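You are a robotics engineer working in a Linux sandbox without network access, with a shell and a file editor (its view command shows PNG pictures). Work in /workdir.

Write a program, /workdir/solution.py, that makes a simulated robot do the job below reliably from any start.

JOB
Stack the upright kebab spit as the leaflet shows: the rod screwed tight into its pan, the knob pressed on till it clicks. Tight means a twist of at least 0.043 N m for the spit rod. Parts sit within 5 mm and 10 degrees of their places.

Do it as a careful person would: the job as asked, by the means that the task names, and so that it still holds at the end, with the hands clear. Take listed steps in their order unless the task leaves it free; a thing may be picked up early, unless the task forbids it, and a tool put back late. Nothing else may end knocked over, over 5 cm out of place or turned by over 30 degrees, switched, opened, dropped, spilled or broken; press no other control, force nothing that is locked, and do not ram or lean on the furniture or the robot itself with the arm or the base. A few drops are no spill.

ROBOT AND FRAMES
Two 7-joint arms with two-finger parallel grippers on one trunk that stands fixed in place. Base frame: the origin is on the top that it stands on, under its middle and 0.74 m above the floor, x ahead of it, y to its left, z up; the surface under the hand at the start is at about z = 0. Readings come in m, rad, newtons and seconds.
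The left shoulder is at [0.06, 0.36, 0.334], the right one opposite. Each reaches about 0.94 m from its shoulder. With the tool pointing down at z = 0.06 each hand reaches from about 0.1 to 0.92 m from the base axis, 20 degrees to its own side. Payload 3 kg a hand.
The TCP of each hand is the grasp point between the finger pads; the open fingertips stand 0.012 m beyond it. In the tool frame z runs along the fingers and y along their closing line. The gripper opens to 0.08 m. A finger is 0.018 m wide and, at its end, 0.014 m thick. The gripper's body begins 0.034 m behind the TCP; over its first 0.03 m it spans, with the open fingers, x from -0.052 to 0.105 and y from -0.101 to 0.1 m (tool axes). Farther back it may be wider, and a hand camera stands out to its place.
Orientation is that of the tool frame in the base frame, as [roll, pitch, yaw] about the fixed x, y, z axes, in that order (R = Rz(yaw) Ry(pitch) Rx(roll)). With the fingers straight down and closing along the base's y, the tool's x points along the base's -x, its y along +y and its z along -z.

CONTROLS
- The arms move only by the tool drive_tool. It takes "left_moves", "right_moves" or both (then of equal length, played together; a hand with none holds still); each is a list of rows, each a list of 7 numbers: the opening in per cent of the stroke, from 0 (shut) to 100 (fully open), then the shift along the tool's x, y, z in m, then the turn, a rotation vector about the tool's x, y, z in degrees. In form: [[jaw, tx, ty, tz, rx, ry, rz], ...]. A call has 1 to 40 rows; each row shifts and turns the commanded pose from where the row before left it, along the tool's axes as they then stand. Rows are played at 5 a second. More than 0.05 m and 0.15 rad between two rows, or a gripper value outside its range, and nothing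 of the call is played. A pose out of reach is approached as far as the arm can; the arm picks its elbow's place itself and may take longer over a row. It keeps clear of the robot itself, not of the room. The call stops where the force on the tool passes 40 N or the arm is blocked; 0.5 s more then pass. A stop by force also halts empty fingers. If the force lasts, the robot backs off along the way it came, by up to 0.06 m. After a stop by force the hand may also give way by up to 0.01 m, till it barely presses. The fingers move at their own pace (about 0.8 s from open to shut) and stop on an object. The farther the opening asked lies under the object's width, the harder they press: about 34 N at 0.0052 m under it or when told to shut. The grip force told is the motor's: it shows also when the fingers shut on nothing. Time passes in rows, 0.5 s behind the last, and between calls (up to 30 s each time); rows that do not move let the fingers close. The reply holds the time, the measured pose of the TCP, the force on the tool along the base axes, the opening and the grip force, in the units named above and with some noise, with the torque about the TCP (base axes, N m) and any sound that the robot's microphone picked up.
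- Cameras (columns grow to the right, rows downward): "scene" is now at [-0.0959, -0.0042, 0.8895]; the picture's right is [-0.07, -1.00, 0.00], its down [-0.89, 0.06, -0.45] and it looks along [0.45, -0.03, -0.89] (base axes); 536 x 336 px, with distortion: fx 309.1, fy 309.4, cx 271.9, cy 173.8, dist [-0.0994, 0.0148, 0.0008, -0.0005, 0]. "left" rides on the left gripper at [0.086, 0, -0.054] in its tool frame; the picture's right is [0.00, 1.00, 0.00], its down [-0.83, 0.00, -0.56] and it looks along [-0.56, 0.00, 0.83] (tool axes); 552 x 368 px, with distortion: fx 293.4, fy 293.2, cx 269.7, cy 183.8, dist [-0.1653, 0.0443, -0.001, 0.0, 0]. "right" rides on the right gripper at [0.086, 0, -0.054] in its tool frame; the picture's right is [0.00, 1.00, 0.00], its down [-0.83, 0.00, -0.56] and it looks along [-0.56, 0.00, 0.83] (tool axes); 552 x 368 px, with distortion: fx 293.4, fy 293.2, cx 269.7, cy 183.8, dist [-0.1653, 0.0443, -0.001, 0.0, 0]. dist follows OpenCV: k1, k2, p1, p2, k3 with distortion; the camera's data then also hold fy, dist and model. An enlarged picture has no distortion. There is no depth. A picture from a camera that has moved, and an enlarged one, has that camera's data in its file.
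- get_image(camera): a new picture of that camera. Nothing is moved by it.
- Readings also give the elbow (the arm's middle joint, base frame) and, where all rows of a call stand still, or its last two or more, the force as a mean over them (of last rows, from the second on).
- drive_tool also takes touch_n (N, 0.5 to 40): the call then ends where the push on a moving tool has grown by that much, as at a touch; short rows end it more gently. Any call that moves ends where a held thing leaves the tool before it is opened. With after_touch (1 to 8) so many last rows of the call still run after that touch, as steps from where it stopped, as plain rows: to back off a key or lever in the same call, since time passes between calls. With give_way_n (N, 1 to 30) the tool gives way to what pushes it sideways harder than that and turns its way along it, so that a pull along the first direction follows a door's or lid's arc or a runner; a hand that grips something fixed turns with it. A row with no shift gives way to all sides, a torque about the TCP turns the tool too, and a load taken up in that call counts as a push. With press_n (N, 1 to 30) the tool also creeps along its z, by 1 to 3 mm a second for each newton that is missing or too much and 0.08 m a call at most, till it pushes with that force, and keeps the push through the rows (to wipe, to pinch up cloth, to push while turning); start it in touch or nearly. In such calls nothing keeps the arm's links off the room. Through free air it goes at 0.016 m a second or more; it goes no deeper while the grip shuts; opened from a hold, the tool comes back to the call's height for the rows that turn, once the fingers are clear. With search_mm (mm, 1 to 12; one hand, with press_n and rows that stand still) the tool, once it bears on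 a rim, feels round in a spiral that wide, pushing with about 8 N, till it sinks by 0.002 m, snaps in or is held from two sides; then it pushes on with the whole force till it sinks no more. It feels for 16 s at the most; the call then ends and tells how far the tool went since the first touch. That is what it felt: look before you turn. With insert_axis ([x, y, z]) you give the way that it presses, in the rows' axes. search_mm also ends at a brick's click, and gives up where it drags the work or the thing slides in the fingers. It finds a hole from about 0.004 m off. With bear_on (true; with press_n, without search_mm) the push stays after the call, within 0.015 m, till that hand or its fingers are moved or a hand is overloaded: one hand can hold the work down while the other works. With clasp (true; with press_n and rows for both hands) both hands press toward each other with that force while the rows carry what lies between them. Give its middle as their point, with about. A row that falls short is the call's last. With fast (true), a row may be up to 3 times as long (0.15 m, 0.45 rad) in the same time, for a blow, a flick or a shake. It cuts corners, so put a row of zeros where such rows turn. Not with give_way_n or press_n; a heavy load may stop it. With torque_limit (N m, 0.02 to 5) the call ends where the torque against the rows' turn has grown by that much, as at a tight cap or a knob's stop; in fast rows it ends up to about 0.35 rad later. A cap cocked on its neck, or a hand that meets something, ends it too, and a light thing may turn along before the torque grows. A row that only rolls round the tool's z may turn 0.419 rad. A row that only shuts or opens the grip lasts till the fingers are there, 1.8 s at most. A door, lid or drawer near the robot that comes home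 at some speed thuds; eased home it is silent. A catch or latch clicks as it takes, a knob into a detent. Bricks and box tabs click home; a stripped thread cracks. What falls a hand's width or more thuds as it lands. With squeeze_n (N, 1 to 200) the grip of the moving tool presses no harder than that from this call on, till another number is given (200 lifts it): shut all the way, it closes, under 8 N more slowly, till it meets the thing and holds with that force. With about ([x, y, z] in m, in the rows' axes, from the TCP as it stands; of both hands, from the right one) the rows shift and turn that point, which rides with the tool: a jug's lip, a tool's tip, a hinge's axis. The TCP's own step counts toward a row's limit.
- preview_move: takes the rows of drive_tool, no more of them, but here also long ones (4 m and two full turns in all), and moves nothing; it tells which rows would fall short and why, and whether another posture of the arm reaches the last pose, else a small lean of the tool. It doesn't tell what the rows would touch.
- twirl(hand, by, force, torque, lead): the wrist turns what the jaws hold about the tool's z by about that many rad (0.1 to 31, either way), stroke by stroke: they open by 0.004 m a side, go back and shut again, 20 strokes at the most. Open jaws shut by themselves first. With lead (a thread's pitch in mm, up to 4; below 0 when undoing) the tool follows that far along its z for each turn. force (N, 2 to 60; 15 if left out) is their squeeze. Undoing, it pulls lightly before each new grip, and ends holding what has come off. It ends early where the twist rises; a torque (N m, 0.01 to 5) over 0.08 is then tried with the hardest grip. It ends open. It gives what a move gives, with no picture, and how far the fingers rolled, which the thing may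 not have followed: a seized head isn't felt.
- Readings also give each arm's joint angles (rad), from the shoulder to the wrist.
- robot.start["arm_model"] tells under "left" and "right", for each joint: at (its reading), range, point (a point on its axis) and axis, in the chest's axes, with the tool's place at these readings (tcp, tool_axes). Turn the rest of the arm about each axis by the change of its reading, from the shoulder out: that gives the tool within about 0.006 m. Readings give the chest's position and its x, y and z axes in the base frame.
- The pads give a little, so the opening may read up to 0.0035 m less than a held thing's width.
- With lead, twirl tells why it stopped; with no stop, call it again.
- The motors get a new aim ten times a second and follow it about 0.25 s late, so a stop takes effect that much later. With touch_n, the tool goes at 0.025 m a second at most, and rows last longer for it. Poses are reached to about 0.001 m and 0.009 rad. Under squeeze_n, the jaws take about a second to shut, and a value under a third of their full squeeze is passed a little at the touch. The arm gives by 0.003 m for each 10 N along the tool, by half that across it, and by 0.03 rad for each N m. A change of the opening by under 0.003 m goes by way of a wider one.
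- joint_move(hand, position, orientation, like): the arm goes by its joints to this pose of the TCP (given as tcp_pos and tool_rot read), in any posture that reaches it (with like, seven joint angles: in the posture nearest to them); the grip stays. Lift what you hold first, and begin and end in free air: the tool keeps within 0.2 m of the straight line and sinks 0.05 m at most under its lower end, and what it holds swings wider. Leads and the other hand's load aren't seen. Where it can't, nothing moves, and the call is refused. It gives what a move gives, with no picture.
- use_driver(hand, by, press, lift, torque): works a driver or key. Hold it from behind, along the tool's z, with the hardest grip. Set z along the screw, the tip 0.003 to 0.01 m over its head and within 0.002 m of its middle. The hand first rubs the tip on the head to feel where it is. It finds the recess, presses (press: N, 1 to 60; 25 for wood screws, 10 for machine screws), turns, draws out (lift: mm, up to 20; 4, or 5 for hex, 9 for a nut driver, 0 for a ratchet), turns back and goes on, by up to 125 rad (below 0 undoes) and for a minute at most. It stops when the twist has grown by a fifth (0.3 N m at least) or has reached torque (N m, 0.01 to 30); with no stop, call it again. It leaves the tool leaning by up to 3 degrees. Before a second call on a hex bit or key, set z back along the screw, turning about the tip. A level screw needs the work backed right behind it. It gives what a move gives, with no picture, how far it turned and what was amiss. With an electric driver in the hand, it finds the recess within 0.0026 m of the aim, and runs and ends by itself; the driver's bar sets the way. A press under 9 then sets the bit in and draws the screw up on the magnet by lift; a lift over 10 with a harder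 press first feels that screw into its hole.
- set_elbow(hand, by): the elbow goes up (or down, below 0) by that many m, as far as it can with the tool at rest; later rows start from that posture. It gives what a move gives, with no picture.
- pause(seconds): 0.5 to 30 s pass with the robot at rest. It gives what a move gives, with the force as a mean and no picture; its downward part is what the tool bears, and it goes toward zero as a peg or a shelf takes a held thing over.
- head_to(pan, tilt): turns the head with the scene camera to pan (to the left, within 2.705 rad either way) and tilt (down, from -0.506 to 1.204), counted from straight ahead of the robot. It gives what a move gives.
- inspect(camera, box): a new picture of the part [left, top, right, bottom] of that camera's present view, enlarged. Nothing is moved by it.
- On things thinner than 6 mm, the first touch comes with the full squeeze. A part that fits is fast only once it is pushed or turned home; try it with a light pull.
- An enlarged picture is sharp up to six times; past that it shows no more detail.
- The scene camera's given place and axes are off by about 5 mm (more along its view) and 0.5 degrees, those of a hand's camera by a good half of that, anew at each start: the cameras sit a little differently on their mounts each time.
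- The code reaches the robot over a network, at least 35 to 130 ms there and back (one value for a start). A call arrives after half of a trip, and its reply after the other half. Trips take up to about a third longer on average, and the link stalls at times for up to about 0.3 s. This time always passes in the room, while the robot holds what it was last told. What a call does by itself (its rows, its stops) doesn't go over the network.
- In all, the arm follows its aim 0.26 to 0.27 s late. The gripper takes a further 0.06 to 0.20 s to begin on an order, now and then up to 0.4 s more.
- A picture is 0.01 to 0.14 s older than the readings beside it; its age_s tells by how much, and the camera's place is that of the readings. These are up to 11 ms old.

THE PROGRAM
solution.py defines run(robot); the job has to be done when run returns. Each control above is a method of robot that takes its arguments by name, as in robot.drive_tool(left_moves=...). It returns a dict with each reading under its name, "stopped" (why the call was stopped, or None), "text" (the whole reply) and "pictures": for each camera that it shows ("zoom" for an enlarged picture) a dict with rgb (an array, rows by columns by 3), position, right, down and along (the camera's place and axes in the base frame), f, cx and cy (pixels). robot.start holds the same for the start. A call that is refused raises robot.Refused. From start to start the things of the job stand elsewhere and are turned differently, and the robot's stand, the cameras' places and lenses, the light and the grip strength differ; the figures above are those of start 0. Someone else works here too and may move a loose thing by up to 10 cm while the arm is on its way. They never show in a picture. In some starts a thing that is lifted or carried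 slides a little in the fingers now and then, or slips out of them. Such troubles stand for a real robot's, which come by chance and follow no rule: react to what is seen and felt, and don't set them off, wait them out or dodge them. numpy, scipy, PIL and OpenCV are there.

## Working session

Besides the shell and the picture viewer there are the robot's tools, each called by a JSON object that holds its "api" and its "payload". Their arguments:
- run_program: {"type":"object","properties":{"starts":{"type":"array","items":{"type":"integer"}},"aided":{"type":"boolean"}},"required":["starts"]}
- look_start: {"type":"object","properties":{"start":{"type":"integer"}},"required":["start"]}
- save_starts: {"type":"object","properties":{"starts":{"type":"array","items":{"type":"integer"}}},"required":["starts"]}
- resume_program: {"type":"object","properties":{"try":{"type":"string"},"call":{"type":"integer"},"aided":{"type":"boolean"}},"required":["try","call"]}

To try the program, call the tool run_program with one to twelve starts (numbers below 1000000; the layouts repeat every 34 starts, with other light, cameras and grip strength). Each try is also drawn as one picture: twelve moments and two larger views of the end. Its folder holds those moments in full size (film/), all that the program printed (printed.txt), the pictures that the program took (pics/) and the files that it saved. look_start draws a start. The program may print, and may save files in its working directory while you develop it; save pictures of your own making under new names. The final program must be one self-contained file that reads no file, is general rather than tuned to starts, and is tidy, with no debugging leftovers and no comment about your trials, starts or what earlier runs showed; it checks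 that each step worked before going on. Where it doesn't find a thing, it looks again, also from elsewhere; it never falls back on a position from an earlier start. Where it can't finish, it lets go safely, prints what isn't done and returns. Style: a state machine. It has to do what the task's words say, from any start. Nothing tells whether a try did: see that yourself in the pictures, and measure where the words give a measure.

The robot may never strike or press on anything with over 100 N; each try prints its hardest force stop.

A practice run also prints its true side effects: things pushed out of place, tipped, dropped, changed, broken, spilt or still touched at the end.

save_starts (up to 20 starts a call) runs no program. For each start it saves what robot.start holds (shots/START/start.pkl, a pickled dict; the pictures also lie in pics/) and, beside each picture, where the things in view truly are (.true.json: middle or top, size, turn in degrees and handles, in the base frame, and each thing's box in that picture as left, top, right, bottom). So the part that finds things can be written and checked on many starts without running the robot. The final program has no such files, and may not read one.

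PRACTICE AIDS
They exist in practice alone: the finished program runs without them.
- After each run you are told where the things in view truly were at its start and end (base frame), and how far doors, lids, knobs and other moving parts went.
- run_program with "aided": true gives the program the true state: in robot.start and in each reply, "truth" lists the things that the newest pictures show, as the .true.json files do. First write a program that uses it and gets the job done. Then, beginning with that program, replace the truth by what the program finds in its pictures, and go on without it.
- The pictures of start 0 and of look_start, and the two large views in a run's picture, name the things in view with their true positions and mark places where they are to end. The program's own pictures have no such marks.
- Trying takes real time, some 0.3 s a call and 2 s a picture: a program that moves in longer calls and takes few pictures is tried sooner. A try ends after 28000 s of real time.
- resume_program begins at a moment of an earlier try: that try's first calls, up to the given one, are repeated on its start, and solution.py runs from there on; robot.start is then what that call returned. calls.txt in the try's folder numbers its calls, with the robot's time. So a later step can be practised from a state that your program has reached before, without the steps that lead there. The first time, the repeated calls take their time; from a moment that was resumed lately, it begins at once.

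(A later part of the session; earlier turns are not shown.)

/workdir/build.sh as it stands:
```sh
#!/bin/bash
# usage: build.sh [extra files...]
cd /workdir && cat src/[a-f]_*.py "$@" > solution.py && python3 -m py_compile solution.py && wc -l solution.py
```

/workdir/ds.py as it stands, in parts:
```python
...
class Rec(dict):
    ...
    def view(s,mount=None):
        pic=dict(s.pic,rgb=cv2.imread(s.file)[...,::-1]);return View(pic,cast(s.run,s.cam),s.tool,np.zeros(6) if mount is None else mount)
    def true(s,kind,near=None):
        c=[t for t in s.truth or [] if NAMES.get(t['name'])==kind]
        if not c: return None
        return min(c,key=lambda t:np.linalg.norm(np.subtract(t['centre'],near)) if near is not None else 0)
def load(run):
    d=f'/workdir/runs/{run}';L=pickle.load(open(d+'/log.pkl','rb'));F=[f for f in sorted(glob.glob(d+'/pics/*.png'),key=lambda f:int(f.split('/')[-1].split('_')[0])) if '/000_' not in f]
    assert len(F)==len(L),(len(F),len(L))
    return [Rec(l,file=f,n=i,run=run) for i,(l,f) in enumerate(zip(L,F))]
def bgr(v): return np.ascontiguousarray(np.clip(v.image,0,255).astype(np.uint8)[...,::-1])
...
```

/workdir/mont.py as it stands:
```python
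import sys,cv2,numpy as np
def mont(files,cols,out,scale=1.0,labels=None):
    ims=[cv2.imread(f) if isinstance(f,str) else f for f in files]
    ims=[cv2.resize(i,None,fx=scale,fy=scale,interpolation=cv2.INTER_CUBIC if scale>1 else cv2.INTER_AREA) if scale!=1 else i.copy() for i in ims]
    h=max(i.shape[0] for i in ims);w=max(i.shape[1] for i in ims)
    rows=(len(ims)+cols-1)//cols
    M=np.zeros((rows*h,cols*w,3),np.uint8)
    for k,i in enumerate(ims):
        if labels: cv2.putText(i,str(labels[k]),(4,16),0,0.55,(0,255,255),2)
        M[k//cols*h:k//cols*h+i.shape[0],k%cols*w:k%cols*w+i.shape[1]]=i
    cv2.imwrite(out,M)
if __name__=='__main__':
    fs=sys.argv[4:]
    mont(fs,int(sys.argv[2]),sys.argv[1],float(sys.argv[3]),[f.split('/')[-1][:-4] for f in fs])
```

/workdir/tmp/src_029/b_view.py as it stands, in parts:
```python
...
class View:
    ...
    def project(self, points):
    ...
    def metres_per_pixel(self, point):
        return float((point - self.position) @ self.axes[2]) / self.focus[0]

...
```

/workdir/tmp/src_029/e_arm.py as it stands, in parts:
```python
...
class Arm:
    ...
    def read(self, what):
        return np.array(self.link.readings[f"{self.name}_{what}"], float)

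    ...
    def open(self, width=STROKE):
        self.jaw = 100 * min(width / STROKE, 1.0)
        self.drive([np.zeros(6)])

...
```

```bash
cd /workdir && for s in 69 70 72 73; do echo == $s; sed -n '/SLIPPED/,$p' runs/032_start$s/log.txt | grep -v "THINGS\|s survey\|s recover\|verify\|on_spit\|rolled\|REFUSED" | sed 's/  */ /g' | cut -c1-170 | head -40; done
```

```text
== 69
SLIPPED rod [0.3797 0.1172 0.1878]
rod: it slipped from the fingers
rod: it is not on the spit
 fit_loose rod [0.323 0.0614 0.0033] tilt 90.2 s=[0.96 0.97] err [-1. -1.6 -0.7] tilt 90
 HOVER rod left lean=-9 cost=22.4 z=0.0124
 fit_loose rod [0.3265 0.0642 0.003 ] tilt 90.0 s=[0.97 0.97 1. ] err [ 2.5 1.2 -1. ] tilt 90
 [grasp] drive_tool t=137.8 p=[0.2976 0.0375 0.0293] F=[ 0.1 -1. 0.8] w=0.0241 stopped in row 6 (left hand): TOUCH []
rod: the fingers met something on their way down
 fit_loose rod [0.3256 0.0631 0.0035] tilt 89.5 s=[0.96 1. ] err [ 1.6 0.1 -0.5] tilt 90
 HOVER rod left lean=-8 cost=23.1 z=0.0135
 fit_loose rod [0.3256 0.0631 0.0042] tilt 89.0 s=[0.96 1. 1. ] err [1.6 0.1 0.2] tilt 90
 [grasp] drive_tool t=175.8 p=[0.3197 0.0547 0.0178] F=[-0.6 -0.6 0.2] w=0.0241 stopped in row 9 (left hand): TOUCH []
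rod: the fingers did not close on it
rod: it is not where it seemed to be
rod: it is not where it seemed to be
271s search rod right pics=63 cpu=15.8
rod: it is not where it seemed to be
Not done: rod, knob
== 70
SLIPPED rod [0.401 0.2795 0.1885]
rod: it slipped from the fingers
rod: it is not on the spit
 fit_loose rod [0.3795 0.344 0.0117] tilt 97.3 s=[0.95 0.93] err [ 1.5 -3. 1.7] tilt 97
 HOVER rod left lean=25 cost=19.4 z=-0.0011
 fit_loose rod [0.3782 0.3465 0.0111] tilt 97.5 s=[0.95 0.93 0.96] err [ 0.2 -0.5 1.1] tilt 97
 fit_pan carry d=[0.3 1.5] s=[0.77] err [-0.4 1. 0. ] tilt 0
 fit_held_rod d=[13.2 7.3 -1.1] err [ 1. 1.6 -0.2] tilt 9
 [seat_rod] drive_tool t=170.0 p=[0.3733 0.1001 0.129 ] F=[ 0.3 -0.3 0. ] w=0.0065 foot=0.0203 [ 9.6 -8.5] stopped in row 6 (left hand): TOUCH []
 fit_held_rod d=[ 0.7 1. -0. ] err [0.5 0.9 0.2] tilt 1
 [seat_rod] drive_tool t=175.1 p=[0.3649 0.1099 0.1244] F=[ 0.6 0.4 -4.6] w=0.0066 foot=0.0154 [0.3 0.9] stopped in row 7 (left hand): TOUCH []
 [seat_rod] drive_tool t=176.4 p=[0.365 0.1096 0.1244] F=[ 0.8 -0.7 0. ] w=0.0066 foot=0.0154 [0.2 0.3] stopped in row 3 (left hand): TOUCH []
 IN rod [0. 0.] foot 0.0154 [0.2 0.3]
 HOVER rod left lean=0 cost=2.1 z=0.1120
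 fit_pan screw_rod d=[-0.2 0.3] s=[0.82] err [ 0.2 -0.5 0. ] tilt 0
 [screw_rod] drive_tool t=362.2 p=[0.3553 0.0987 0.1216] F=[ 0. 0.7 -0.1] w=0.0073 stopped in row 2 (left hand): the torque grew by the amount asked []
366s screw_rod knob left pics=43 cpu=1.7
 fit_loose knob [0.4849 0.1198 0.0154] tilt 0.0 s=[0.86 0.77] err [-0.1 -0.2 0.4] tilt 0
 HOVER knob left lean=-9 cost=3.3 z=0.0189
 fit_loose knob [0.4849 0.1198 0.0153] tilt 0.0 s=[0.85 0.77 0.86] err [-0.1 -0.2 0.3] tilt 0
knob: the fingers did not close on it
 fit_loose knob [0.4523 0.1888 0.0155] tilt 0.0 s=[0.81 0.78] err [ 0.3 -0.2 0.5] tilt 0
 HOVER knob left lean=0 cost=2.4 z=0.0190
 fit_loose knob [0.4523 0.189 0.0154] tilt 0.0 s=[0.8 0.76 0.75] err [0.3 0. 0.4] tilt 0
SLIPPED knob [0.4507 0.1894 0.0896]
knob: it slipped from the fingers
knob: it is not on the spit
 fit_loose knob [0.4184 0.2433 0.0277] tilt 0.0 s=[0.52 0.56] err [ 0.4 -0.7 4.7] tilt 180
 HOVER knob left lean=0 cost=2.1 z=0.0190
 fit_loose knob [0.4183 0.2433 0.0277] tilt 0.0 s=[0.52 0.56 0.59] err [ 0.3 -0.7 4.7] tilt 180
 fit_pan carry d=[-0.1 0.2] s=[0.93] err [-0.1 0. 0. ] tilt 0
 fit_held d=[-0.7 0.6 1.2] tip=[3.2 0.2] s=[0.73] err [-0.3 -0.3 3.9] tilt 180
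 [set_knob] drive_tool t=518.2 p=[0.356 0.0982 0.1705] F=[-0.4 -0.7 1.2] w=0.0265 foot=0.1503 [-0.2 0. ] stopped in row 3 (left hand): TOUCH []
 [set_knob] drive_tool t=519.3 p=[0.3561 0.0981 0.1705] F=[-0.5 0.7 0.1] w=0.0265 foot=0.1503 [-0.1 -0.1] stopped in row 2 (left hand): TOUCH []
 [set_knob] drive_tool t=523.3 p=[0.3582 0.0968 0.1707] F=[-0.4 0.4 0.4] w=0.0265 foot=0.1505 [ 2. -1.4] stopped in row 4 (left hand): TOUCH []
 [set_knob] drive_tool t=524.4 p=[0.3579 0.0967 0.1707] F=[0.1 0.1 1.2] w=0.0265 foot=0.1505 [ 1.7 -1.5] stopped in row 2 (left hand): TOUCH []
 [set_knob] drive_tool t=528.5 p=[0.3559 0.0993 0.1708] F=[-0.9 0.2 1. ] w=0.0265 foot=0.1506 [-0.3 1.1] stopped in row 5 (left hand): TOUCH []
 [set_knob] drive_tool t=529.7 p=[0.3555 0.0992 0.1706] F=[-0.4 0.9 1.8] w=0.0265 foot=0.1504 [-0.7 1.1] stopped in row 3 (left hand): TOUCH []
 [set_knob] drive_tool t=533.6 p=[0.3555 0.0962 0.1707] F=[ 0.3 -0.2 0.6] w=0.0265 foot=0.1505 [-0.7 -2. ] stopped in row 4 (left hand): TOUCH []
 [set_knob] drive_tool t=534.7 p=[0.3556 0.0967 0.1707] F=[ 0.3 -0.5 0.9] w=0.0265 foot=0.1505 [-0.6 -1.5] stopped in row 2 (left hand): TOUCH []
== 72
SLIPPED rod [0.3073 0.1309 0.1881]
rod: it slipped from the fingers
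rod: it is not on the spit
 fit_loose rod [0.2364 0.1673 0.003 ] tilt 90.0 s=[0.99 0.96] err [ 2.4 -1.7 -1. ] tilt 90
 HOVER rod right lean=18 cost=15.0 z=0.0127
 fit_loose rod [0.2353 0.1677 0.0032] tilt 90.1 s=[0.98 0.95 0.94] err [ 1.3 -1.3 -0.8] tilt 90
 fit_pan carry d=[0.9 1.2] s=[0.84] err [1. 0.3 0. ] tilt 0
 fit_held_rod d=[-0.8 0.6 -0. ] err [ 0.2 0.1 -0.4] tilt 0
 [seat_rod] drive_tool t=211.5 p=[ 0.3246 -0.0354 0.1279] F=[0. 0.3 0.2] w=0.0066 foot=0.0195 [-7.8 -8.8] stopped in row 7 (right hand): TOUCH []
 fit_held_rod d=[ 0.1 0.4 -0. ] err [-0.4 -0.4 -0.2] tilt 0
 [seat_rod] drive_tool t=216.9 p=[ 0.3321 -0.0272 0.123 ] F=[-0.5 -0.1 -0.1] w=0.0068 foot=0.0151 [-0.1 -0.2] stopped in row 6 (right hand): TOUCH []
 [seat_rod] drive_tool t=218.0 p=[ 0.3321 -0.0273 0.123 ] F=[ 0.7 -0.1 0.7] w=0.0068 foot=0.0151 [-0.1 -0.3] stopped in row 2 (right hand): TOUCH []
 IN rod [0. 0.] foot 0.0151 [-0.1 -0.3]
 HOVER rod right lean=0 cost=1.7 z=0.1120
 fit_pan screw_rod d=[-1. -0.7] s=[0.84] err [ 0.1 -0.7 0. ] tilt 0
 [screw_rod] drive_tool t=406.6 p=[ 0.3217 -0.0202 0.1202] F=[-1.1 0.2 -0.2] w=0.0072 stopped in row 2 (right hand): the torque grew by the amount asked []
410s screw_rod knob right pics=46 cpu=2.9
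 fit_loose knob [ 0.4784 -0.0052 0.0158] tilt 0.0 s=[0.82 0.86] err [-0.6 -1.2 0.8] tilt 0
 HOVER knob right lean=0 cost=1.9 z=0.0190
 fit_loose knob [ 0.4784 -0.0052 0.0158] tilt 0.0 s=[0.82 0.86 0.86] err [-0.6 -1.2 0.8] tilt 0
 [grasp] drive_tool t=441.2 p=[ 0.4065 -0.0127 0.1439] F=[ 0.5 0.2 -0.5] w=0.0295 foot=0.1267 [76.2 10. ] ['heard: thud']
SLIPPED knob [ 0.4064 -0.0127 0.1438]
knob: it slipped from the fingers
knob: it is not on the spit
 fit_loose knob [0.4346 0.0877 0.0134] tilt 88.2 s=[0.65 0.76] err [1.6 1.7 0.4] tilt 90
 HOVER knob right lean=16 cost=9.2 z=0.0052
 fit_loose knob [0.4346 0.0879 0.014 ] tilt 88.3 s=[0.62 0.74 0.58] err [1.6 1.9 1. ] tilt 90
 fit_pan carry d=[0.7 0.9] s=[0.84] err [ 0.6 -0.1 0. ] tilt 0
 fit_held d=[-0.9 -0.4 -1.8] tip=[-0.9 0.1] s=[0.64] err [-1.7 -0.5 4.4] tilt 178
 [set_knob] drive_tool t=528.5 p=[ 0.3187 -0.0193 0.165 ] F=[0.6 0.1 1.5] w=0.0257 foot=0.1508 [0.2 0.4] stopped in row 2 (right hand): TOUCH []
 [set_knob] drive_tool t=529.6 p=[ 0.3186 -0.0193 0.165 ] F=[-0.8 -0.6 0.4] w=0.0257 foot=0.1508 [0.1 0.4] stopped in row 3 (right hand): TOUCH []
 [set_knob] drive_tool t=533.4 p=[ 0.3174 -0.0198 0.165 ] F=[ 0. -0.6 0.3] w=0.0257 foot=0.1508 [-1. -0.] stopped in row 4 (right hand): TOUCH []
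 [set_knob] drive_tool t=534.4 p=[ 0.3173 -0.0198 0.1649] F=[-0.2 -0.1 1.6] w=0.0257 foot=0.1507 [-1.1 -0. ] stopped in row 2 (right hand): TOUCH []
 [set_knob] drive_tool t=538.2 p=[ 0.3201 -0.0199 0.1649] F=[ 0.3 -0.4 -0.4] w=0.0257 foot=0.1507 [ 1.7 -0.1] stopped in row 4 (right hand): TOUCH []
 [set_knob] drive_tool t=539.2 p=[ 0.32 -0.0199 0.1649] F=[0.2 0.3 1.5] w=0.0257 foot=0.1507 [ 1.6 -0.1] stopped in row 2 (right hand): TOUCH []
 [set_knob] drive_tool t=543.0 p=[ 0.3184 -0.0182 0.165 ] F=[-0.1 0.3 -0.2] w=0.0257 foot=0.1508 [-0. 1.6] stopped in row 4 (right hand): TOUCH []
 [set_knob] drive_tool t=544.0 p=[ 0.3184 -0.0182 0.165 ] F=[ 0. -0.6 0.7] w=0.0257 foot=0.1508 [-0. 1.6] stopped in row 2 (right hand): TOUCH []
 [set_knob] drive_tool t=547.9 p=[ 0.3178 -0.021 0.1651] F=[0.5 0.7 1.5] w=0.0257 foot=0.1509 [-0.6 -1.2] stopped in row 5 (right hand): TOUCH []
 [set_knob] drive_tool t=548.9 p=[ 0.3178 -0.021 0.165 ] F=[-0.1 0.6 1.6] w=0.0257 foot=0.1508 [-0.6 -1.2] stopped in row 2 (right hand): TOUCH []
 [set_knob] drive_tool t=552.7 p=[ 0.3157 -0.0196 0.1648] F=[ 0.3 -0.2 1.2] w=0.0257 foot=0.1506 [-2.7 0.2] stopped in row 4 (right hand): TOUCH []
== 73
SLIPPED rod [0.2992 0.1235 0.1872]
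rod: it slipped from the fingers
rod: it is not on the spit
 fit_loose rod [0.2199 0.1205 0.0031] tilt 89.9 s=[0.99 0.97] err [ 2.9 -0.5 -0.9] tilt 90
 HOVER rod right lean=18 cost=18.5 z=0.0127
 fit_loose rod [0.2166 0.1211 0.0039] tilt 90.9 s=[0.97 0.99 0.97] err [-0.4 0.1 -0.1] tilt 90
 fit_pan carry d=[-1. -0.4] s=[0.64] err [0.3 0.4 0. ] tilt 0
 fit_held_rod d=[13.4 12. 6. ] err [-4.2 5.5 0.9] tilt 2
rod: it does not meet the pan's hub
rod: there is no way to bring it over the pan
rod: there is no way to bring it over the pan
rod: there is no way to bring it over the pan
rod: there is no way to bring it over the pan
 [recover] drive_tool t=227.3 p=[0.1812 0.1199 0.0165] F=[ 0.3 -0.7 -0.3] w=0.0067 foot=0.0213 [ -9.4 142.8] stopped in row 37 (right hand): TOUCH []
Not done: rod, knob
```

```bash
cd /workdir && cat > t45.py <<'E'
exec(open('ds.py').read()); ims=[]
for run in ('032_start70','032_start72'):
    R=load(run); L=[r for r in R if r.kind=='knob' and r.state in('examine','grasp','carry') and r.cam!='scene']
    sel=[]
    for r in L:
        t=r.true('knob')
        if t and (t['tilt']>60 or not sel): sel.append(r)
    for r in sel[:6]:
        v=r.view(r.mount); c=np.array(r.true('knob')['centre']); u=v.project(c); h=int(.026/v.metres_per_pixel(c))
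        M=np.array([[100/h,0,100-u[0]*100/h],[0,100/h,100-u[1]*100/h]]); ims.append(cv2.warpAffine(bgr(v),M,(200,200),flags=cv2.INTER_CUBIC))
cv2.imwrite('tmp/a.png',np.vstack([np.hstack(ims[:6]),np.hstack(ims[6:12])]))
E
python3 t45.py
```

```text
(no output)
```

View /workdir/tmp/a.png

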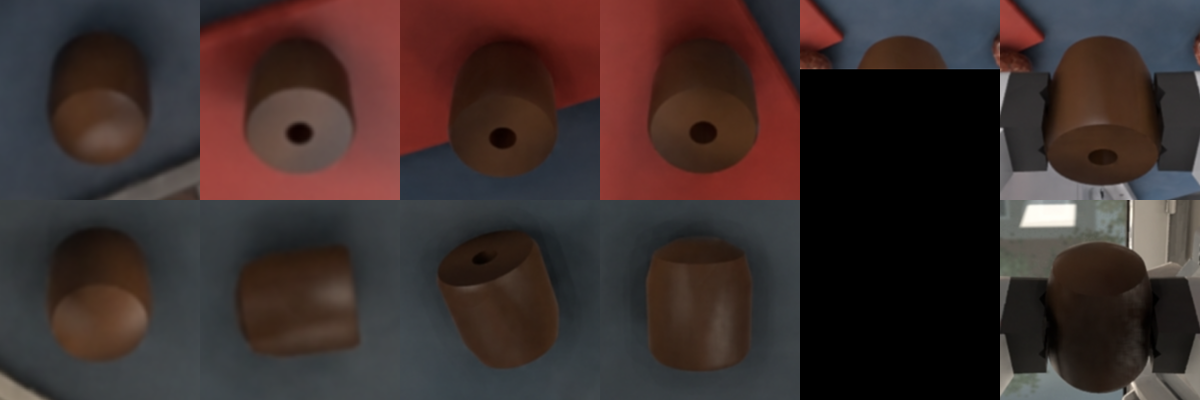

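```bash
cd /workdir && cp -r src tmp/src_032 && ./build.sh dev_log.py
```

```text
1647 solution.py
```

{"api": "run_program", "payload": {"starts": [74,75,76,77,78,79,80,81,82,83,84,85], "aided": true}}

```text
start 74: the program ran to its end; ended at 762 s after 332 calls; force stops 0; side effects: none; picture: runs/033_start74/film.png
truly, at the start (base frame, m): spit drip pan middle [0.228, 0.03, 0.01], turned 179.0 degrees; onion slice middle [0.388, -0.285, 0.015], turned -42.0 degrees; kefta patty middle [0.437, 0.421, 0.009], turned 77.0 degrees; tomato slice middle [0.49, -0.236, 0.01], turned 1.0 degrees; kefta patty middle [0.229, 0.191, 0.009], turned 47.0 degrees; zucchini slice middle [0.144, -0.167, 0.007], turned 152.0 degrees; kefta patty middle [0.227, 0.33, 0.017], turned 72.0 degrees; lemon slice middle [0.457, -0.112, 0.014], turned -94.0 degrees; spit rod middle [0.314, 0.43, 0.075], turned -120.0 degrees; spit knob middle [0.353, 0.038, 0.015], turned -48.0 degrees; leaflet middle [0.619, 0.06, 0.133], turned -90.0 degrees; rod holder middle [0.314, 0.43, 0.02], turned -120.0 degrees; meat board middle [0.303, 0.262, 0.004], turned -107.0 degrees
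truly, at the end (base frame, m): spit drip pan middle [0.228, 0.029, 0.01], turned 179.0 degrees; onion slice middle [0.228, 0.029, 0.027], turned -43.0 degrees; kefta patty middle [0.228, 0.03, 0.043], turned 17.0 degrees; tomato slice middle [0.228, 0.029, 0.058], turned 38.0 degrees; kefta patty middle [0.229, 0.029, 0.073], turned 24.0 degrees; zucchini slice middle [0.227, 0.03, 0.088], turned -177.0 degrees; kefta patty middle [0.227, 0.03, 0.104], turned 52.0 degrees; lemon slice middle [0.227, 0.029, 0.119], turned 106.0 degrees; spit knob middle [0.228, 0.029, 0.145], turned -58.0 degrees; second left window handle middle [0.779, -0.364, 0.637], turned to 0.0 degrees (shut 0.0, open 90.0)
truly, parts that move: second left window sash turns from 0 (shut) to 80 (open) degrees: 0 at the start, 0 to 0 on the way, 0 at the end; second left window handle turns from 0 (shut) to 90 (open) degrees: 0 at the start, 0 to 0 on the way, 0 at the end
lemon: the pan is not where it was
The spit is stacked.

start 75: the program ran to its end; ended at 682 s after 304 calls; force stops 0; side effects: none; picture: runs/033_start75/film.png
truly, at the start (base frame, m): spit drip pan middle [0.287, -0.045, 0.01], turned 160.0 degrees; onion slice middle [0.427, -0.359, 0.015], turned -103.0 degrees; kefta patty middle [0.415, 0.328, 0.009], turned 110.0 degrees; tomato slice middle [0.257, -0.235, 0.014], turned 177.0 degrees; kefta patty middle [0.463, -0.089, 0.009], turned -111.0 degrees; zucchini slice middle [0.196, -0.337, 0.007], turned -69.0 degrees; kefta patty middle [0.201, 0.12, 0.009], turned -13.0 degrees; lemon slice middle [0.303, -0.356, 0.014], turned 87.0 degrees; spit rod middle [0.314, 0.339, 0.075], turned -99.0 degrees; spit knob middle [0.462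, 0.093, 0.015], turned -77.0 degrees; leaflet middle [0.622, -0.068, 0.133], turned -91.0 degrees; rod holder middle [0.314, 0.339, 0.02], turned -99.0 degrees; vegetable board middle [0.34, -0.27, 0.004], turned -90.0 degrees; meat board middle [0.37, 0.18, 0.004], turned -90.0 degrees
truly, at the end (base frame, m): spit drip pan middle [0.288, -0.046, 0.01], turned 160.0 degrees; onion slice middle [0.289, -0.047, 0.027], turned -52.0 degrees; kefta patty middle [0.288, -0.047, 0.104], turned 10.0 degrees; tomato slice middle [0.289, -0.047, 0.058], turned 167.0 degrees; kefta patty middle [0.289, -0.046, 0.073], turned -131.0 degrees; zucchini slice middle [0.288, -0.046, 0.088], turned -121.0 degrees; kefta patty middle [0.288, -0.047, 0.043], turned -33.0 degrees; lemon slice middle [0.288, -0.046, 0.119], turned 87.0 degrees; spit knob middle [0.288, -0.046, 0.145], turned -148.0 degrees; window sash middle [0.217, 0.653, 0.775], turned to 0.0 degrees (shut 0.0, open 80.0); second left window handle middle [0.779, -0.465, 0.637], turned to 0.0 degrees (shut 0.0, open 90.0); second left window sash middle [0.853, -0.211, 0.775], turned to 0.0 degrees (shut 0.0, open 80.0)
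truly, parts that move: window sash turns from 0 (shut) to 80 (open) degrees: 0 at the start, 0 to 0 on the way, 0 at the end; second left window sash turns from 0 (shut) to 80 (open) degrees: 0 at the start, 0 to 0 on the way, 0 at the end; second left window handle turns from 0 (shut) to 90 (open) degrees: 0 at the start, 0 to 0 on the way, 0 at the end
The spit is stacked.

start 76: the program ran to its end; ended at 773 s after 360 calls; force stops 0; side effects: none; picture: runs/033_start76/film.png
truly, at the start (base frame, m): spit drip pan middle [0.275, -0.016, 0.01], turned 127.0 degrees; onion slice middle [0.171, -0.189, 0.007], turned -73.0 degrees; kefta patty middle [0.195, 0.214, 0.009], turned -175.0 degrees; tomato slice middle [0.298, -0.325, 0.014], turned 93.0 degrees; kefta patty middle [0.284, 0.442, 0.009], turned -96.0 degrees; zucchini slice middle [0.512, -0.382, 0.007], turned 90.0 degrees; kefta patty middle [0.537, 0.306, 0.009], turned 130.0 degrees; lemon slice middle [0.461, 0.014, 0.006], turned -167.0 degrees; spit rod middle [0.278, 0.285, 0.075], turned -82.0 degrees; spit knob middle [0.483, -0.111, 0.015], turned 151.0 degrees; leaflet middle [0.624, -0.003, 0.133], turned -90.0 degrees; meat board middle [0.37, 0.18, 0.004], turned -90.0 degrees; rod holder middle [0.278, 0.285, 0.02], turned -82.0 degrees
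truly, at the end (base frame, m): spit drip pan middle [0.275, -0.016, 0.01], turned 127.0 degrees; onion slice middle [0.276, -0.016, 0.027], turned -68.0 degrees; kefta patty middle [0.275, -0.016, 0.043], turned 152.0 degrees; tomato slice middle [0.276, -0.016, 0.058], turned 92.0 degrees; kefta patty middle [0.276, -0.016, 0.104], turned -12.0 degrees; zucchini slice middle [0.275, -0.017, 0.088], turned 159.0 degrees; kefta patty middle [0.276, -0.016, 0.073], turned 110.0 degrees; lemon slice middle [0.277, -0.016, 0.119], turned 172.0 degrees; spit knob middle [0.275, -0.016, 0.145], turned 121.0 degrees; window sash middle [0.217, 0.653, 0.775], turned to 0.0 degrees (shut 0.0, open 80.0); second left window handle middle [0.779, -0.465, 0.637], turned to 0.0 degrees (shut 0.0, open 90.0); second left window sash middle [0.853, -0.211, 0.775], turned to 0.0 degrees (shut 0.0, open 80.0)
truly, parts that move: window sash turns from 0 (shut) to 80 (open) degrees: 0 at the start, 0 to 0 on the way, 0 at the end; second left window sash turns from 0 (shut) to 80 (open) degrees: 0 at the start, 0 to 0 on the way, 0 at the end; second left window handle turns from 0 (shut) to 90 (open) degrees: 0 at the start, 0 to 0 on the way, 0 at the end
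patty: neither hand can take it
The spit is stacked.

start 77: the program ran to its end; ended at 903 s after 405 calls; force stops 0; side effects: none; picture: runs/033_start77/film.png
truly, at the start (base frame, m): spit drip pan middle [0.329, 0.177, 0.01], turned -88.0 degrees; onion slice middle [0.175, 0.004, 0.007], turned 60.0 degrees; kefta patty middle [0.311, 0.322, 0.017], turned 66.0 degrees; tomato slice middle [0.455, -0.031, 0.014], turned -136.0 degrees; zucchini slice middle [0.349, 0.025, 0.014], turned 143.0 degrees; kefta patty middle [0.591, 0.451, 0.009], turned 63.0 degrees; lemon slice middle [0.164, -0.106, 0.006], turned 162.0 degrees; spit rod middle [0.345, 0.519, 0.075], turned -99.0 degrees; spit knob middle [0.481, 0.193, 0.015], turned -13.0 degrees; rod holder middle [0.345, 0.519, 0.02], turned -99.0 degrees; leaflet middle [0.625, 0.16, 0.133], turned -91.0 degrees; meat board middle [0.37, 0.38, 0.004], turned -90.0 degrees; vegetable board middle [0.366, -0.071, 0.004], turned -87.0 degrees
truly, at the end (base frame, m): spit drip pan middle [0.328, 0.178, 0.01], turned -88.0 degrees; onion slice middle [0.327, 0.177, 0.027], turned 50.0 degrees; kefta patty middle [0.329, 0.178, 0.043], turned 58.0 degrees; tomato slice middle [0.328, 0.177, 0.058], turned -106.0 degrees; kefta patty middle [0.327, 0.178, 0.104], turned 116.0 degrees; zucchini slice middle [0.328, 0.178, 0.088], turned 129.0 degrees; kefta patty middle [0.327, 0.177, 0.073], turned -67.0 degrees; lemon slice middle [0.327, 0.178, 0.119], turned 172.0 degrees; spit rod middle [0.328, 0.178, 0.078], turned 171.0 degrees; spit knob middle [0.328, 0.178, 0.145], turned -32.0 degrees; second left window handle middle [0.779, -0.264, 0.637], turned to 0.0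 degrees (shut 0.0, open 90.0)
truly, parts that move: second left window sash turns from 0 (shut) to 80 (open) degrees: 0 at the start, 0 to 0 on the way, 0 at the end; second left window handle turns from 0 (shut) to 90 (open) degrees: 0 at the start, 0 to 0 on the way, 0 at the end
rod: it does not come tight
rod: it does not come tight
The spit is stacked.

start 78: the program ran to its end; ended at 715 s after 320 calls; force stops 0; side effects: none; picture: runs/033_start78/film.png
truly, at the start (base frame, m): spit drip pan middle [0.324, -0.021, 0.01], turned 174.0 degrees; onion slice middle [0.135, -0.194, 0.007], turned 35.0 degrees; kefta patty middle [0.176, 0.161, 0.009], turned -113.0 degrees; tomato slice middle [0.321, -0.26, 0.014], turned 16.0 degrees; kefta patty middle [0.376, 0.136, 0.017], turned -87.0 degrees; zucchini slice middle [0.265, -0.408, 0.007], turned -78.0 degrees; kefta patty middle [0.421, 0.292, 0.009], turned 101.0 degrees; lemon slice middle [0.166, 0.065, 0.006], turned -8.0 degrees; spit rod middle [0.243, 0.322, 0.075], turned -115.0 degrees; spit knob middle [0.462, 0.085, 0.015], turned 141.0 degrees; leaflet middle [0.619, -0.04, 0.133], turned -90.0 degrees; rod holder middle [0.243, 0.322, 0.02], turned -115.0 degrees; meat board middle [0.37, 0.18, 0.004], turned -90.0 degrees; vegetable board middle [0.357, -0.246, 0.004], turned -86.0 degrees
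truly, at the end (base frame, m): spit drip pan middle [0.323, -0.022, 0.01], turned 174.0 degrees; onion slice middle [0.323, -0.022, 0.027], turned 56.0 degrees; kefta patty middle [0.323, -0.022, 0.104], turned -154.0 degrees; tomato slice middle [0.323, -0.022, 0.058], turned 14.0 degrees; kefta patty middle [0.323, -0.022, 0.043], turned -77.0 degrees; zucchini slice middle [0.323, -0.022, 0.088], turned 162.0 degrees; kefta patty middle [0.323, -0.022, 0.073], turned 70.0 degrees; lemon slice middle [0.323, -0.022, 0.119], turned -21.0 degrees; spit knob middle [0.323, -0.022, 0.145], turned 141.0 degrees; window sash middle [0.217, 0.653, 0.775], turned to 0.0 degrees (shut 0.0, open 80.0); second left window handle middle [0.779, -0.465, 0.637], turned to 0.0 degrees (shut 0.0, open 90.0); second left window sash middle [0.853, -0.211, 0.775], turned to 0.0 degrees (shut 0.0, open 80.0)
truly, parts that move: window sash turns from 0 (shut) to 80 (open) degrees: 0 at the start, 0 to 0 on the way, 0 at the end; second left window sash turns from 0 (shut) to 80 (open) degrees: 0 at the start, 0 to 0 on the way, 0 at the end; second left window handle turns from 0 (shut) to 90 (open) degrees: 0 at the start, 0 to 0 on the way, 0 at the end
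The spit is stacked.

start 79: the program ran to its end; ended at 746 s after 335 calls; force stops 0; side effects: none; picture: runs/033_start79/film.png
truly, at the start (base frame, m): spit drip pan middle [0.394, 0.109, 0.01], turned 88.0 degrees; onion slice middle [0.222, -0.011, 0.007], turned -81.0 degrees; kefta patty middle [0.295, 0.413, 0.009], turned 57.0 degrees; tomato slice middle [0.114, -0.175, 0.006], turned 176.0 degrees; kefta patty middle [0.199, 0.104, 0.009], turned 147.0 degrees; zucchini slice middle [0.372, -0.186, 0.015], turned -120.0 degrees; kefta patty middle [0.497, 0.409, 0.009], turned 92.0 degrees; lemon slice middle [0.492, -0.248, 0.014], turned -4.0 degrees; spit rod middle [0.413, 0.409, 0.075], turned -74.0 degrees; spit knob middle [0.358, -0.021, 0.015], turned 59.0 degrees; leaflet middle [0.624, 0.043, 0.133], turned -90.0 degrees; rod holder middle [0.413, 0.409, 0.02], turned -74.0 degrees; meat board middle [0.37, 0.28, 0.004], turned -90.0 degrees; vegetable board middle [0.4, -0.177, 0.004], turned -92.0 degrees
truly, at the end (base frame, m): spit drip pan middle [0.393, 0.109, 0.01], turned 88.0 degrees; onion slice middle [0.393, 0.109, 0.027], turned -41.0 degrees; kefta patty middle [0.393, 0.108, 0.043], turned 24.0 degrees; tomato slice middle [0.393, 0.109, 0.058], turned -134.0 degrees; kefta patty middle [0.393, 0.108, 0.104], turned 117.0 degrees; zucchini slice middle [0.393, 0.11, 0.088], turned -100.0 degrees; kefta patty middle [0.392, 0.109, 0.073], turned 66.0 degrees; lemon slice middle [0.394, 0.108, 0.119], turned 65.0 degrees; spit rod middle [0.393, 0.109, 0.078], turned -134.0 degrees; spit knob middle [0.393, 0.109, 0.145], turned 59.0 degrees; second left window handle middle [0.779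, -0.365, 0.637], turned to 0.0 degrees (shut 0.0, open 90.0)
truly, parts that move: second left window sash turns from 0 (shut) to 80 (open) degrees: 0 at the start, 0 to 0 on the way, 0 at the end; second left window handle turns from 0 (shut) to 90 (open) degrees: 0 at the start, 0 to 0 on the way, 0 at the end
The spit is stacked.

start 80: the program ran to its end; ended at 769 s after 329 calls; force stops 0; side effects: none; picture: runs/033_start80/film.png
truly, at the start (base frame, m): spit drip pan middle [0.36, 0.045, 0.01], turned -88.0 degrees; onion slice middle [0.133, -0.008, 0.007], turned -22.0 degrees; kefta patty middle [0.102, 0.102, 0.009], turned 57.0 degrees; tomato slice middle [0.252, -0.291, 0.014], turned -14.0 degrees; kefta patty middle [0.534, 0.381, 0.009], turned -178.0 degrees; zucchini slice middle [0.547, -0.202, 0.007], turned 123.0 degrees; kefta patty middle [0.367, 0.303, 0.017], turned -84.0 degrees; lemon slice middle [0.345, -0.136, 0.014], turned 86.0 degrees; spit rod middle [0.254, 0.387, 0.075], turned -90.0 degrees; spit knob middle [0.217, 0.159, 0.015], turned -15.0 degrees; leaflet middle [0.623, 0.09, 0.133], turned -90.0 degrees; rod holder middle [0.254, 0.387, 0.02], turned -90.0 degrees; meat board middle [0.37, 0.28, 0.004], turned -90.0 degrees
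truly, at the end (base frame, m): spit drip pan middle [0.358, 0.044, 0.01], turned -88.0 degrees; onion slice middle [0.358, 0.045, 0.027], turned -52.0 degrees; kefta patty middle [0.357, 0.045, 0.073], turned 42.0 degrees; tomato slice middle [0.358, 0.045, 0.058], turned 10.0 degrees; kefta patty middle [0.357, 0.045, 0.104], turned 102.0 degrees; zucchini slice middle [0.357, 0.044, 0.088], turned 174.0 degrees; kefta patty middle [0.358, 0.045, 0.043], turned -80.0 degrees; lemon slice middle [0.358, 0.044, 0.119], turned 106.0 degrees; spit knob middle [0.358, 0.044, 0.145], turned -14.0 degrees; second left window handle middle [0.779, -0.364, 0.637], turned to 0.0 degrees (shut 0.0, open 90.0)
truly, parts that move: second left window sash turns from 0 (shut) to 80 (open) degrees: 0 at the start, 0 to 0 on the way, 0 at the end; second left window handle turns from 0 (shut) to 90 (open) degrees: 0 at the start, 0 to 0 on the way, 0 at the end
The spit is stacked.

start 81: the program ran to its end; ended at 702 s after 313 calls; force stops 0; side effects: none; picture: runs/033_start81/film.png
truly, at the start (base frame, m): spit drip pan middle [0.26, -0.023, 0.01], turned 126.0 degrees; onion slice middle [0.334, -0.242, 0.015], turned 171.0 degrees; kefta patty middle [0.379, 0.182, 0.017], turned 33.0 degrees; tomato slice middle [0.147, -0.224, 0.006], turned 125.0 degrees; kefta patty middle [0.449, 0.047, 0.009], turned -89.0 degrees; zucchini slice middle [0.424, -0.22, 0.015], turned 67.0 degrees; kefta patty middle [0.159, 0.158, 0.009], turned -75.0 degrees; lemon slice middle [0.441, -0.401, 0.006], turned 66.0 degrees; spit rod middle [0.432, 0.288, 0.075], turned -98.0 degrees; spit knob middle [0.523, -0.298, 0.015], turned -40.0 degrees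; leaflet middle [0.619, -0.04, 0.133], turned -90.0 degrees; rod holder middle [0.432, 0.288, 0.02], turned -98.0 degrees; meat board middle [0.37, 0.18, 0.004], turned -90.0 degrees; vegetable board middle [0.34, -0.27, 0.004], turned -90.0 degrees
truly, at the end (base frame, m): spit drip pan middle [0.26, -0.022, 0.01], turned 127.0 degrees; onion slice middle [0.259, -0.022, 0.027], turned -178.0 degrees; kefta patty middle [0.26, -0.022, 0.073], turned -7.0 degrees; tomato slice middle [0.261, -0.022, 0.058], turned 155.0 degrees; kefta patty middle [0.259, -0.022, 0.104], turned -112.0 degrees; zucchini slice middle [0.259, -0.022, 0.088], turned 71.0 degrees; kefta patty middle [0.261, -0.021, 0.043], turned -115.0 degrees; lemon slice middle [0.26, -0.023, 0.119], turned 126.0 degrees; spit rod middle [0.26, -0.022, 0.078], turned -147.0 degrees; spit knob middle [0.26, -0.022, 0.145], turned 60.0 degrees; window sash middle [0.217, 0.653, 0.775], turned to 0.0 degrees (shut 0.0, open 80.0); second left window handle middle [0.779, -0.464, 0.637], turned to 0.0 degrees (shut 0.0, open 90.0); second left window sash middle [0.853, -0.211, 0.775], turned to 0.0 degrees (shut 0.0, open 80.0)
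truly, parts that move: window sash turns from 0 (shut) to 80 (open) degrees: 0 at the start, 0 to 0 on the way, 0 at the end; second left window sash turns from 0 (shut) to 80 (open) degrees: 0 at the start, 0 to 0 on the way, 0 at the end; second left window handle turns from 0 (shut) to 90 (open) degrees: 0 at the start, 0 to 0 on the way, 0 at the end
The spit is stacked.

start 82: the program ran to its end; ended at 711 s after 328 calls; force stops 0; side effects: none; picture: runs/033_start82/film.png
truly, at the start (base frame, m): spit drip pan middle [0.231, -0.058, 0.01], turned -4.0 degrees; onion slice middle [0.411, -0.136, 0.007], turned 159.0 degrees; kefta patty middle [0.137, 0.131, 0.009], turned 7.0 degrees; tomato slice middle [0.285, -0.237, 0.014], turned -32.0 degrees; kefta patty middle [0.521, 0.304, 0.009], turned -13.0 degrees; zucchini slice middle [0.388, -0.297, 0.015], turned -139.0 degrees; kefta patty middle [0.461, 0.204, 0.017], turned 175.0 degrees; lemon slice middle [0.385, 0.024, 0.006], turned -177.0 degrees; spit rod middle [0.351, 0.329, 0.075], turned -94.0 degrees; spit knob middle [0.416, 0.091, 0.015], turned -119.0 degrees; leaflet middle [0.622, -0.031, 0.133], turned -90.0 degrees; meat board middle [0.37, 0.18, 0.004], turned -90.0 degrees; rod holder middle [0.351, 0.329, 0.02], turned -94.0 degrees
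truly, at the end (base frame, m): spit drip pan middle [0.23, -0.057, 0.01], turned -4.0 degrees; onion slice middle [0.229, -0.058, 0.027], turned -172.0 degrees; kefta patty middle [0.23, -0.057, 0.073], turned -41.0 degrees; tomato slice middle [0.23, -0.057, 0.058], turned -43.0 degrees; kefta patty middle [0.23, -0.058, 0.104], turned -105.0 degrees; zucchini slice middle [0.23, -0.057, 0.088], turned -88.0 degrees; kefta patty middle [0.23, -0.057, 0.043], turned 167.0 degrees; lemon slice middle [0.229, -0.058, 0.119], turned 153.0 degrees; spit rod middle [0.23, -0.057, 0.078], turned -82.0 degrees; spit knob middle [0.23, -0.057, 0.145], turned -122.0 degrees; window sash middle [0.217, 0.653, 0.775], turned to 0.0 degrees (shut 0.0, open 80.0); second left window handle middle [0.779, -0.464, 0.637], turned to 0.0 degrees (shut 0.0, open 90.0); second left window sash middle [0.853, -0.211, 0.775], turned to 0.0 degrees (shut 0.0, open 80.0)
truly, parts that move: window sash turns from 0 (shut) to 80 (open) degrees: 0 at the start, 0 to 0 on the way, 0 at the end; second left window sash turns from 0 (shut) to 80 (open) degrees: 0 at the start, 0 to 0 on the way, 0 at the end; second left window handle turns from 0 (shut) to 90 (open) degrees: 0 at the start, 0 to 0 on the way, 0 at the end
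The spit is stacked.

start 83: the program ran to its end; ended at 735 s after 316 calls; force stops 0; side effects: none; picture: runs/033_start83/film.png
truly, at the start (base frame, m): spit drip pan middle [0.28, 0.039, 0.01], turned -8.0 degrees; onion slice middle [0.376, -0.292, 0.013], turned 99.0 degrees; kefta patty middle [0.123, 0.18, 0.009], turned 90.0 degrees; tomato slice middle [0.467, -0.159, 0.006], turned 33.0 degrees; kefta patty middle [0.37, 0.282, 0.017], turned -36.0 degrees; zucchini slice middle [0.147, -0.21, 0.007], turned 118.0 degrees; kefta patty middle [0.5, 0.351, 0.014], turned -74.0 degrees; lemon slice middle [0.127, -0.088, 0.006], turned 73.0 degrees; spit rod middle [0.298, 0.417, 0.075], turned -111.0 degrees; spit knob middle [0.44, -0.009, 0.015], turned 158.0 degrees; leaflet middle [0.619, 0.06, 0.133], turned -90.0 degrees; rod holder middle [0.298, 0.417, 0.02], turned -111.0 degrees; meat board middle [0.37, 0.28, 0.004], turned -90.0 degrees
truly, at the end (base frame, m): spit drip pan middle [0.28, 0.039, 0.01], turned -8.0 degrees; onion slice middle [0.28, 0.038, 0.027], turned 109.0 degrees; kefta patty middle [0.281, 0.038, 0.073], turned 55.0 degrees; tomato slice middle [0.281, 0.038, 0.058], turned 42.0 degrees; kefta patty middle [0.28, 0.038, 0.043], turned 14.0 degrees; zucchini slice middle [0.279, 0.038, 0.088], turned 51.0 degrees; kefta patty middle [0.28, 0.039, 0.104], turned 163.0 degrees; lemon slice middle [0.279, 0.039, 0.119], turned 83.0 degrees; spit knob middle [0.28, 0.038, 0.145], turned 159.0 degrees; second left window handle middle [0.779, -0.364, 0.637], turned to 0.0 degrees (shut 0.0, open 90.0)
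truly, parts that move: second left window sash turns from 0 (shut) to 80 (open) degrees: 0 at the start, 0 to 0 on the way, 0 at the end; second left window handle turns from 0 (shut) to 90 (open) degrees: 0 at the start, 0 to 0 on the way, 0 at the end
The spit is stacked.

start 84: the program ran to its end; ended at 730 s after 318 calls; force stops 0; side effects: none; picture: runs/033_start84/film.png
truly, at the start (base frame, m): spit drip pan middle [0.299, 0.016, 0.01], turned -78.0 degrees; onion slice middle [0.368, -0.355, 0.007], turned 117.0 degrees; kefta patty middle [0.295, 0.396, 0.009], turned -159.0 degrees; tomato slice middle [0.457, 0.076, 0.006], turned -48.0 degrees; kefta patty middle [0.577, 0.346, 0.009], turned -146.0 degrees; zucchini slice middle [0.456, -0.015, 0.007], turned -46.0 degrees; kefta patty middle [0.406, 0.456, 0.009], turned 112.0 degrees; lemon slice middle [0.396, -0.184, 0.014], turned 86.0 degrees; spit rod middle [0.391, 0.347, 0.075], turned -100.0 degrees; spit knob middle [0.455, -0.316, 0.015], turned 56.0 degrees; leaflet middle [0.619, 0.01, 0.133], turned -90.0 degrees; rod holder middle [0.391, 0.347, 0.02], turned -100.0 degrees; meat board middle [0.37, 0.23, 0.004], turned -90.0 degrees; vegetable board middle [0.311, -0.211, 0.004], turned -89.0 degrees
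truly, at the end (base frame, m): spit drip pan middle [0.301, 0.016, 0.01], turned -78.0 degrees; onion slice middle [0.3, 0.016, 0.027], turned 128.0 degrees; kefta patty middle [0.3, 0.016, 0.043], turned 160.0 degrees; tomato slice middle [0.3, 0.016, 0.058], turned -80.0 degrees; kefta patty middle [0.3, 0.016, 0.073], turned 162.0 degrees; zucchini slice middle [0.301, 0.016, 0.088], turned -66.0 degrees; kefta patty middle [0.301, 0.017, 0.104], turned 2.0 degrees; lemon slice middle [0.3, 0.015, 0.119], turned 86.0 degrees; spit rod middle [0.301, 0.016, 0.078], turned -112.0 degrees; spit knob middle [0.301, 0.016, 0.145], turned 57.0 degrees; second left window handle middle [0.779, -0.414, 0.637], turned to 0.0 degrees (shut 0.0, open 90.0); window sash middle [0.217, 0.703, 0.775], turned to 0.0 degrees (shut 0.0, open 80.0)
truly, parts that move: window sash turns from 0 (shut) to 80 (open) degrees: 0 at the start, 0 to 0 on the way, 0 at the end; second left window sash turns from 0 (shut) to 80 (open) degrees: 0 at the start, 0 to 0 on the way, 0 at the end; second left window handle turns from 0 (shut) to 90 (open) degrees: 0 at the start, 0 to 0 on the way, 0 at the end
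The spit is stacked.

start 85: the program ran to its end; ended at 1357 s after 667 calls; force stops 0; side effects: none; picture: runs/033_start85/film.png
truly, at the start (base frame, m): spit drip pan middle [0.364, 0.011, 0.01], turned -2.0 degrees; onion slice middle [0.275, -0.149, 0.007], turned 41.0 degrees; kefta patty middle [0.217, 0.205, 0.014], turned 45.0 degrees; tomato slice middle [0.344, -0.351, 0.014], turned 52.0 degrees; kefta patty middle [0.549, 0.266, 0.009], turned 134.0 degrees; zucchini slice middle [0.431, -0.249, 0.015], turned 42.0 degrees; kefta patty middle [0.408, 0.177, 0.017], turned 136.0 degrees; lemon slice middle [0.18, -0.29, 0.006], turned -120.0 degrees; spit rod middle [0.348, 0.31, 0.075], turned -82.0 degrees; spit knob middle [0.136, -0.13, 0.015], turned -117.0 degrees; leaflet middle [0.619, -0.04, 0.133], turned -90.0 degrees; rod holder middle [0.348, 0.31, 0.02], turned -82.0 degrees; meat board middle [0.37, 0.18, 0.004], turned -90.0 degrees
truly, at the end (base frame, m): spit drip pan middle [0.363, 0.012, 0.01], turned -2.0 degrees; onion slice middle [0.363, 0.012, 0.027], turned 40.0 degrees; kefta patty middle [0.363, 0.012, 0.043], turned 15.0 degrees; tomato slice middle [0.362, 0.012, 0.058], turned 81.0 degrees; kefta patty middle [0.363, 0.012, 0.073], turned 94.0 degrees; zucchini slice middle [0.364, 0.012, 0.088], turned 21.0 degrees; kefta patty middle [0.363, 0.012, 0.104], turned 125.0 degrees; lemon slice middle [0.17, -0.31, 0.006], turned -119.0 degrees; spit rod middle [0.363, 0.012, 0.078], turned -102.0 degrees; spit knob middle [0.136, -0.13, 0.015], turned -117.0 degrees; window sash middle [0.217, 0.653, 0.775], turned to 0.0 degrees (shut 0.0, open 80.0); second left window handle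 middle [0.779, -0.464, 0.637], turned to 0.0 degrees (shut 0.0, open 90.0); second left window sash middle [0.853, -0.211, 0.775], turned to 0.0 degrees (shut 0.0, open 80.0)
truly, parts that move: window sash turns from 0 (shut) to 80 (open) degrees: 0 at the start, 0 to 0 on the way, 0 at the end; second left window handle turns from 0 (shut) to 90 (open) degrees: 0 at the start, 0 to 0 on the way, 0 at the end; second left window sash turns from 0 (shut) to 80 (open) degrees: 0 at the start, 0 to 0 on the way, 0 at the end
lemon: the fingers did not close on it
lemon: neither hand can take it
lemon: neither hand can take it
lemon: neither hand can take it
lemon: neither hand can take it
lemon: neither hand can take it
lemon: neither hand can take it
lemon: neither hand can take it
lemon: neither hand can take it
lemon: neither hand can take it
lemon: neither hand can take it
Not done: lemon, knob
```

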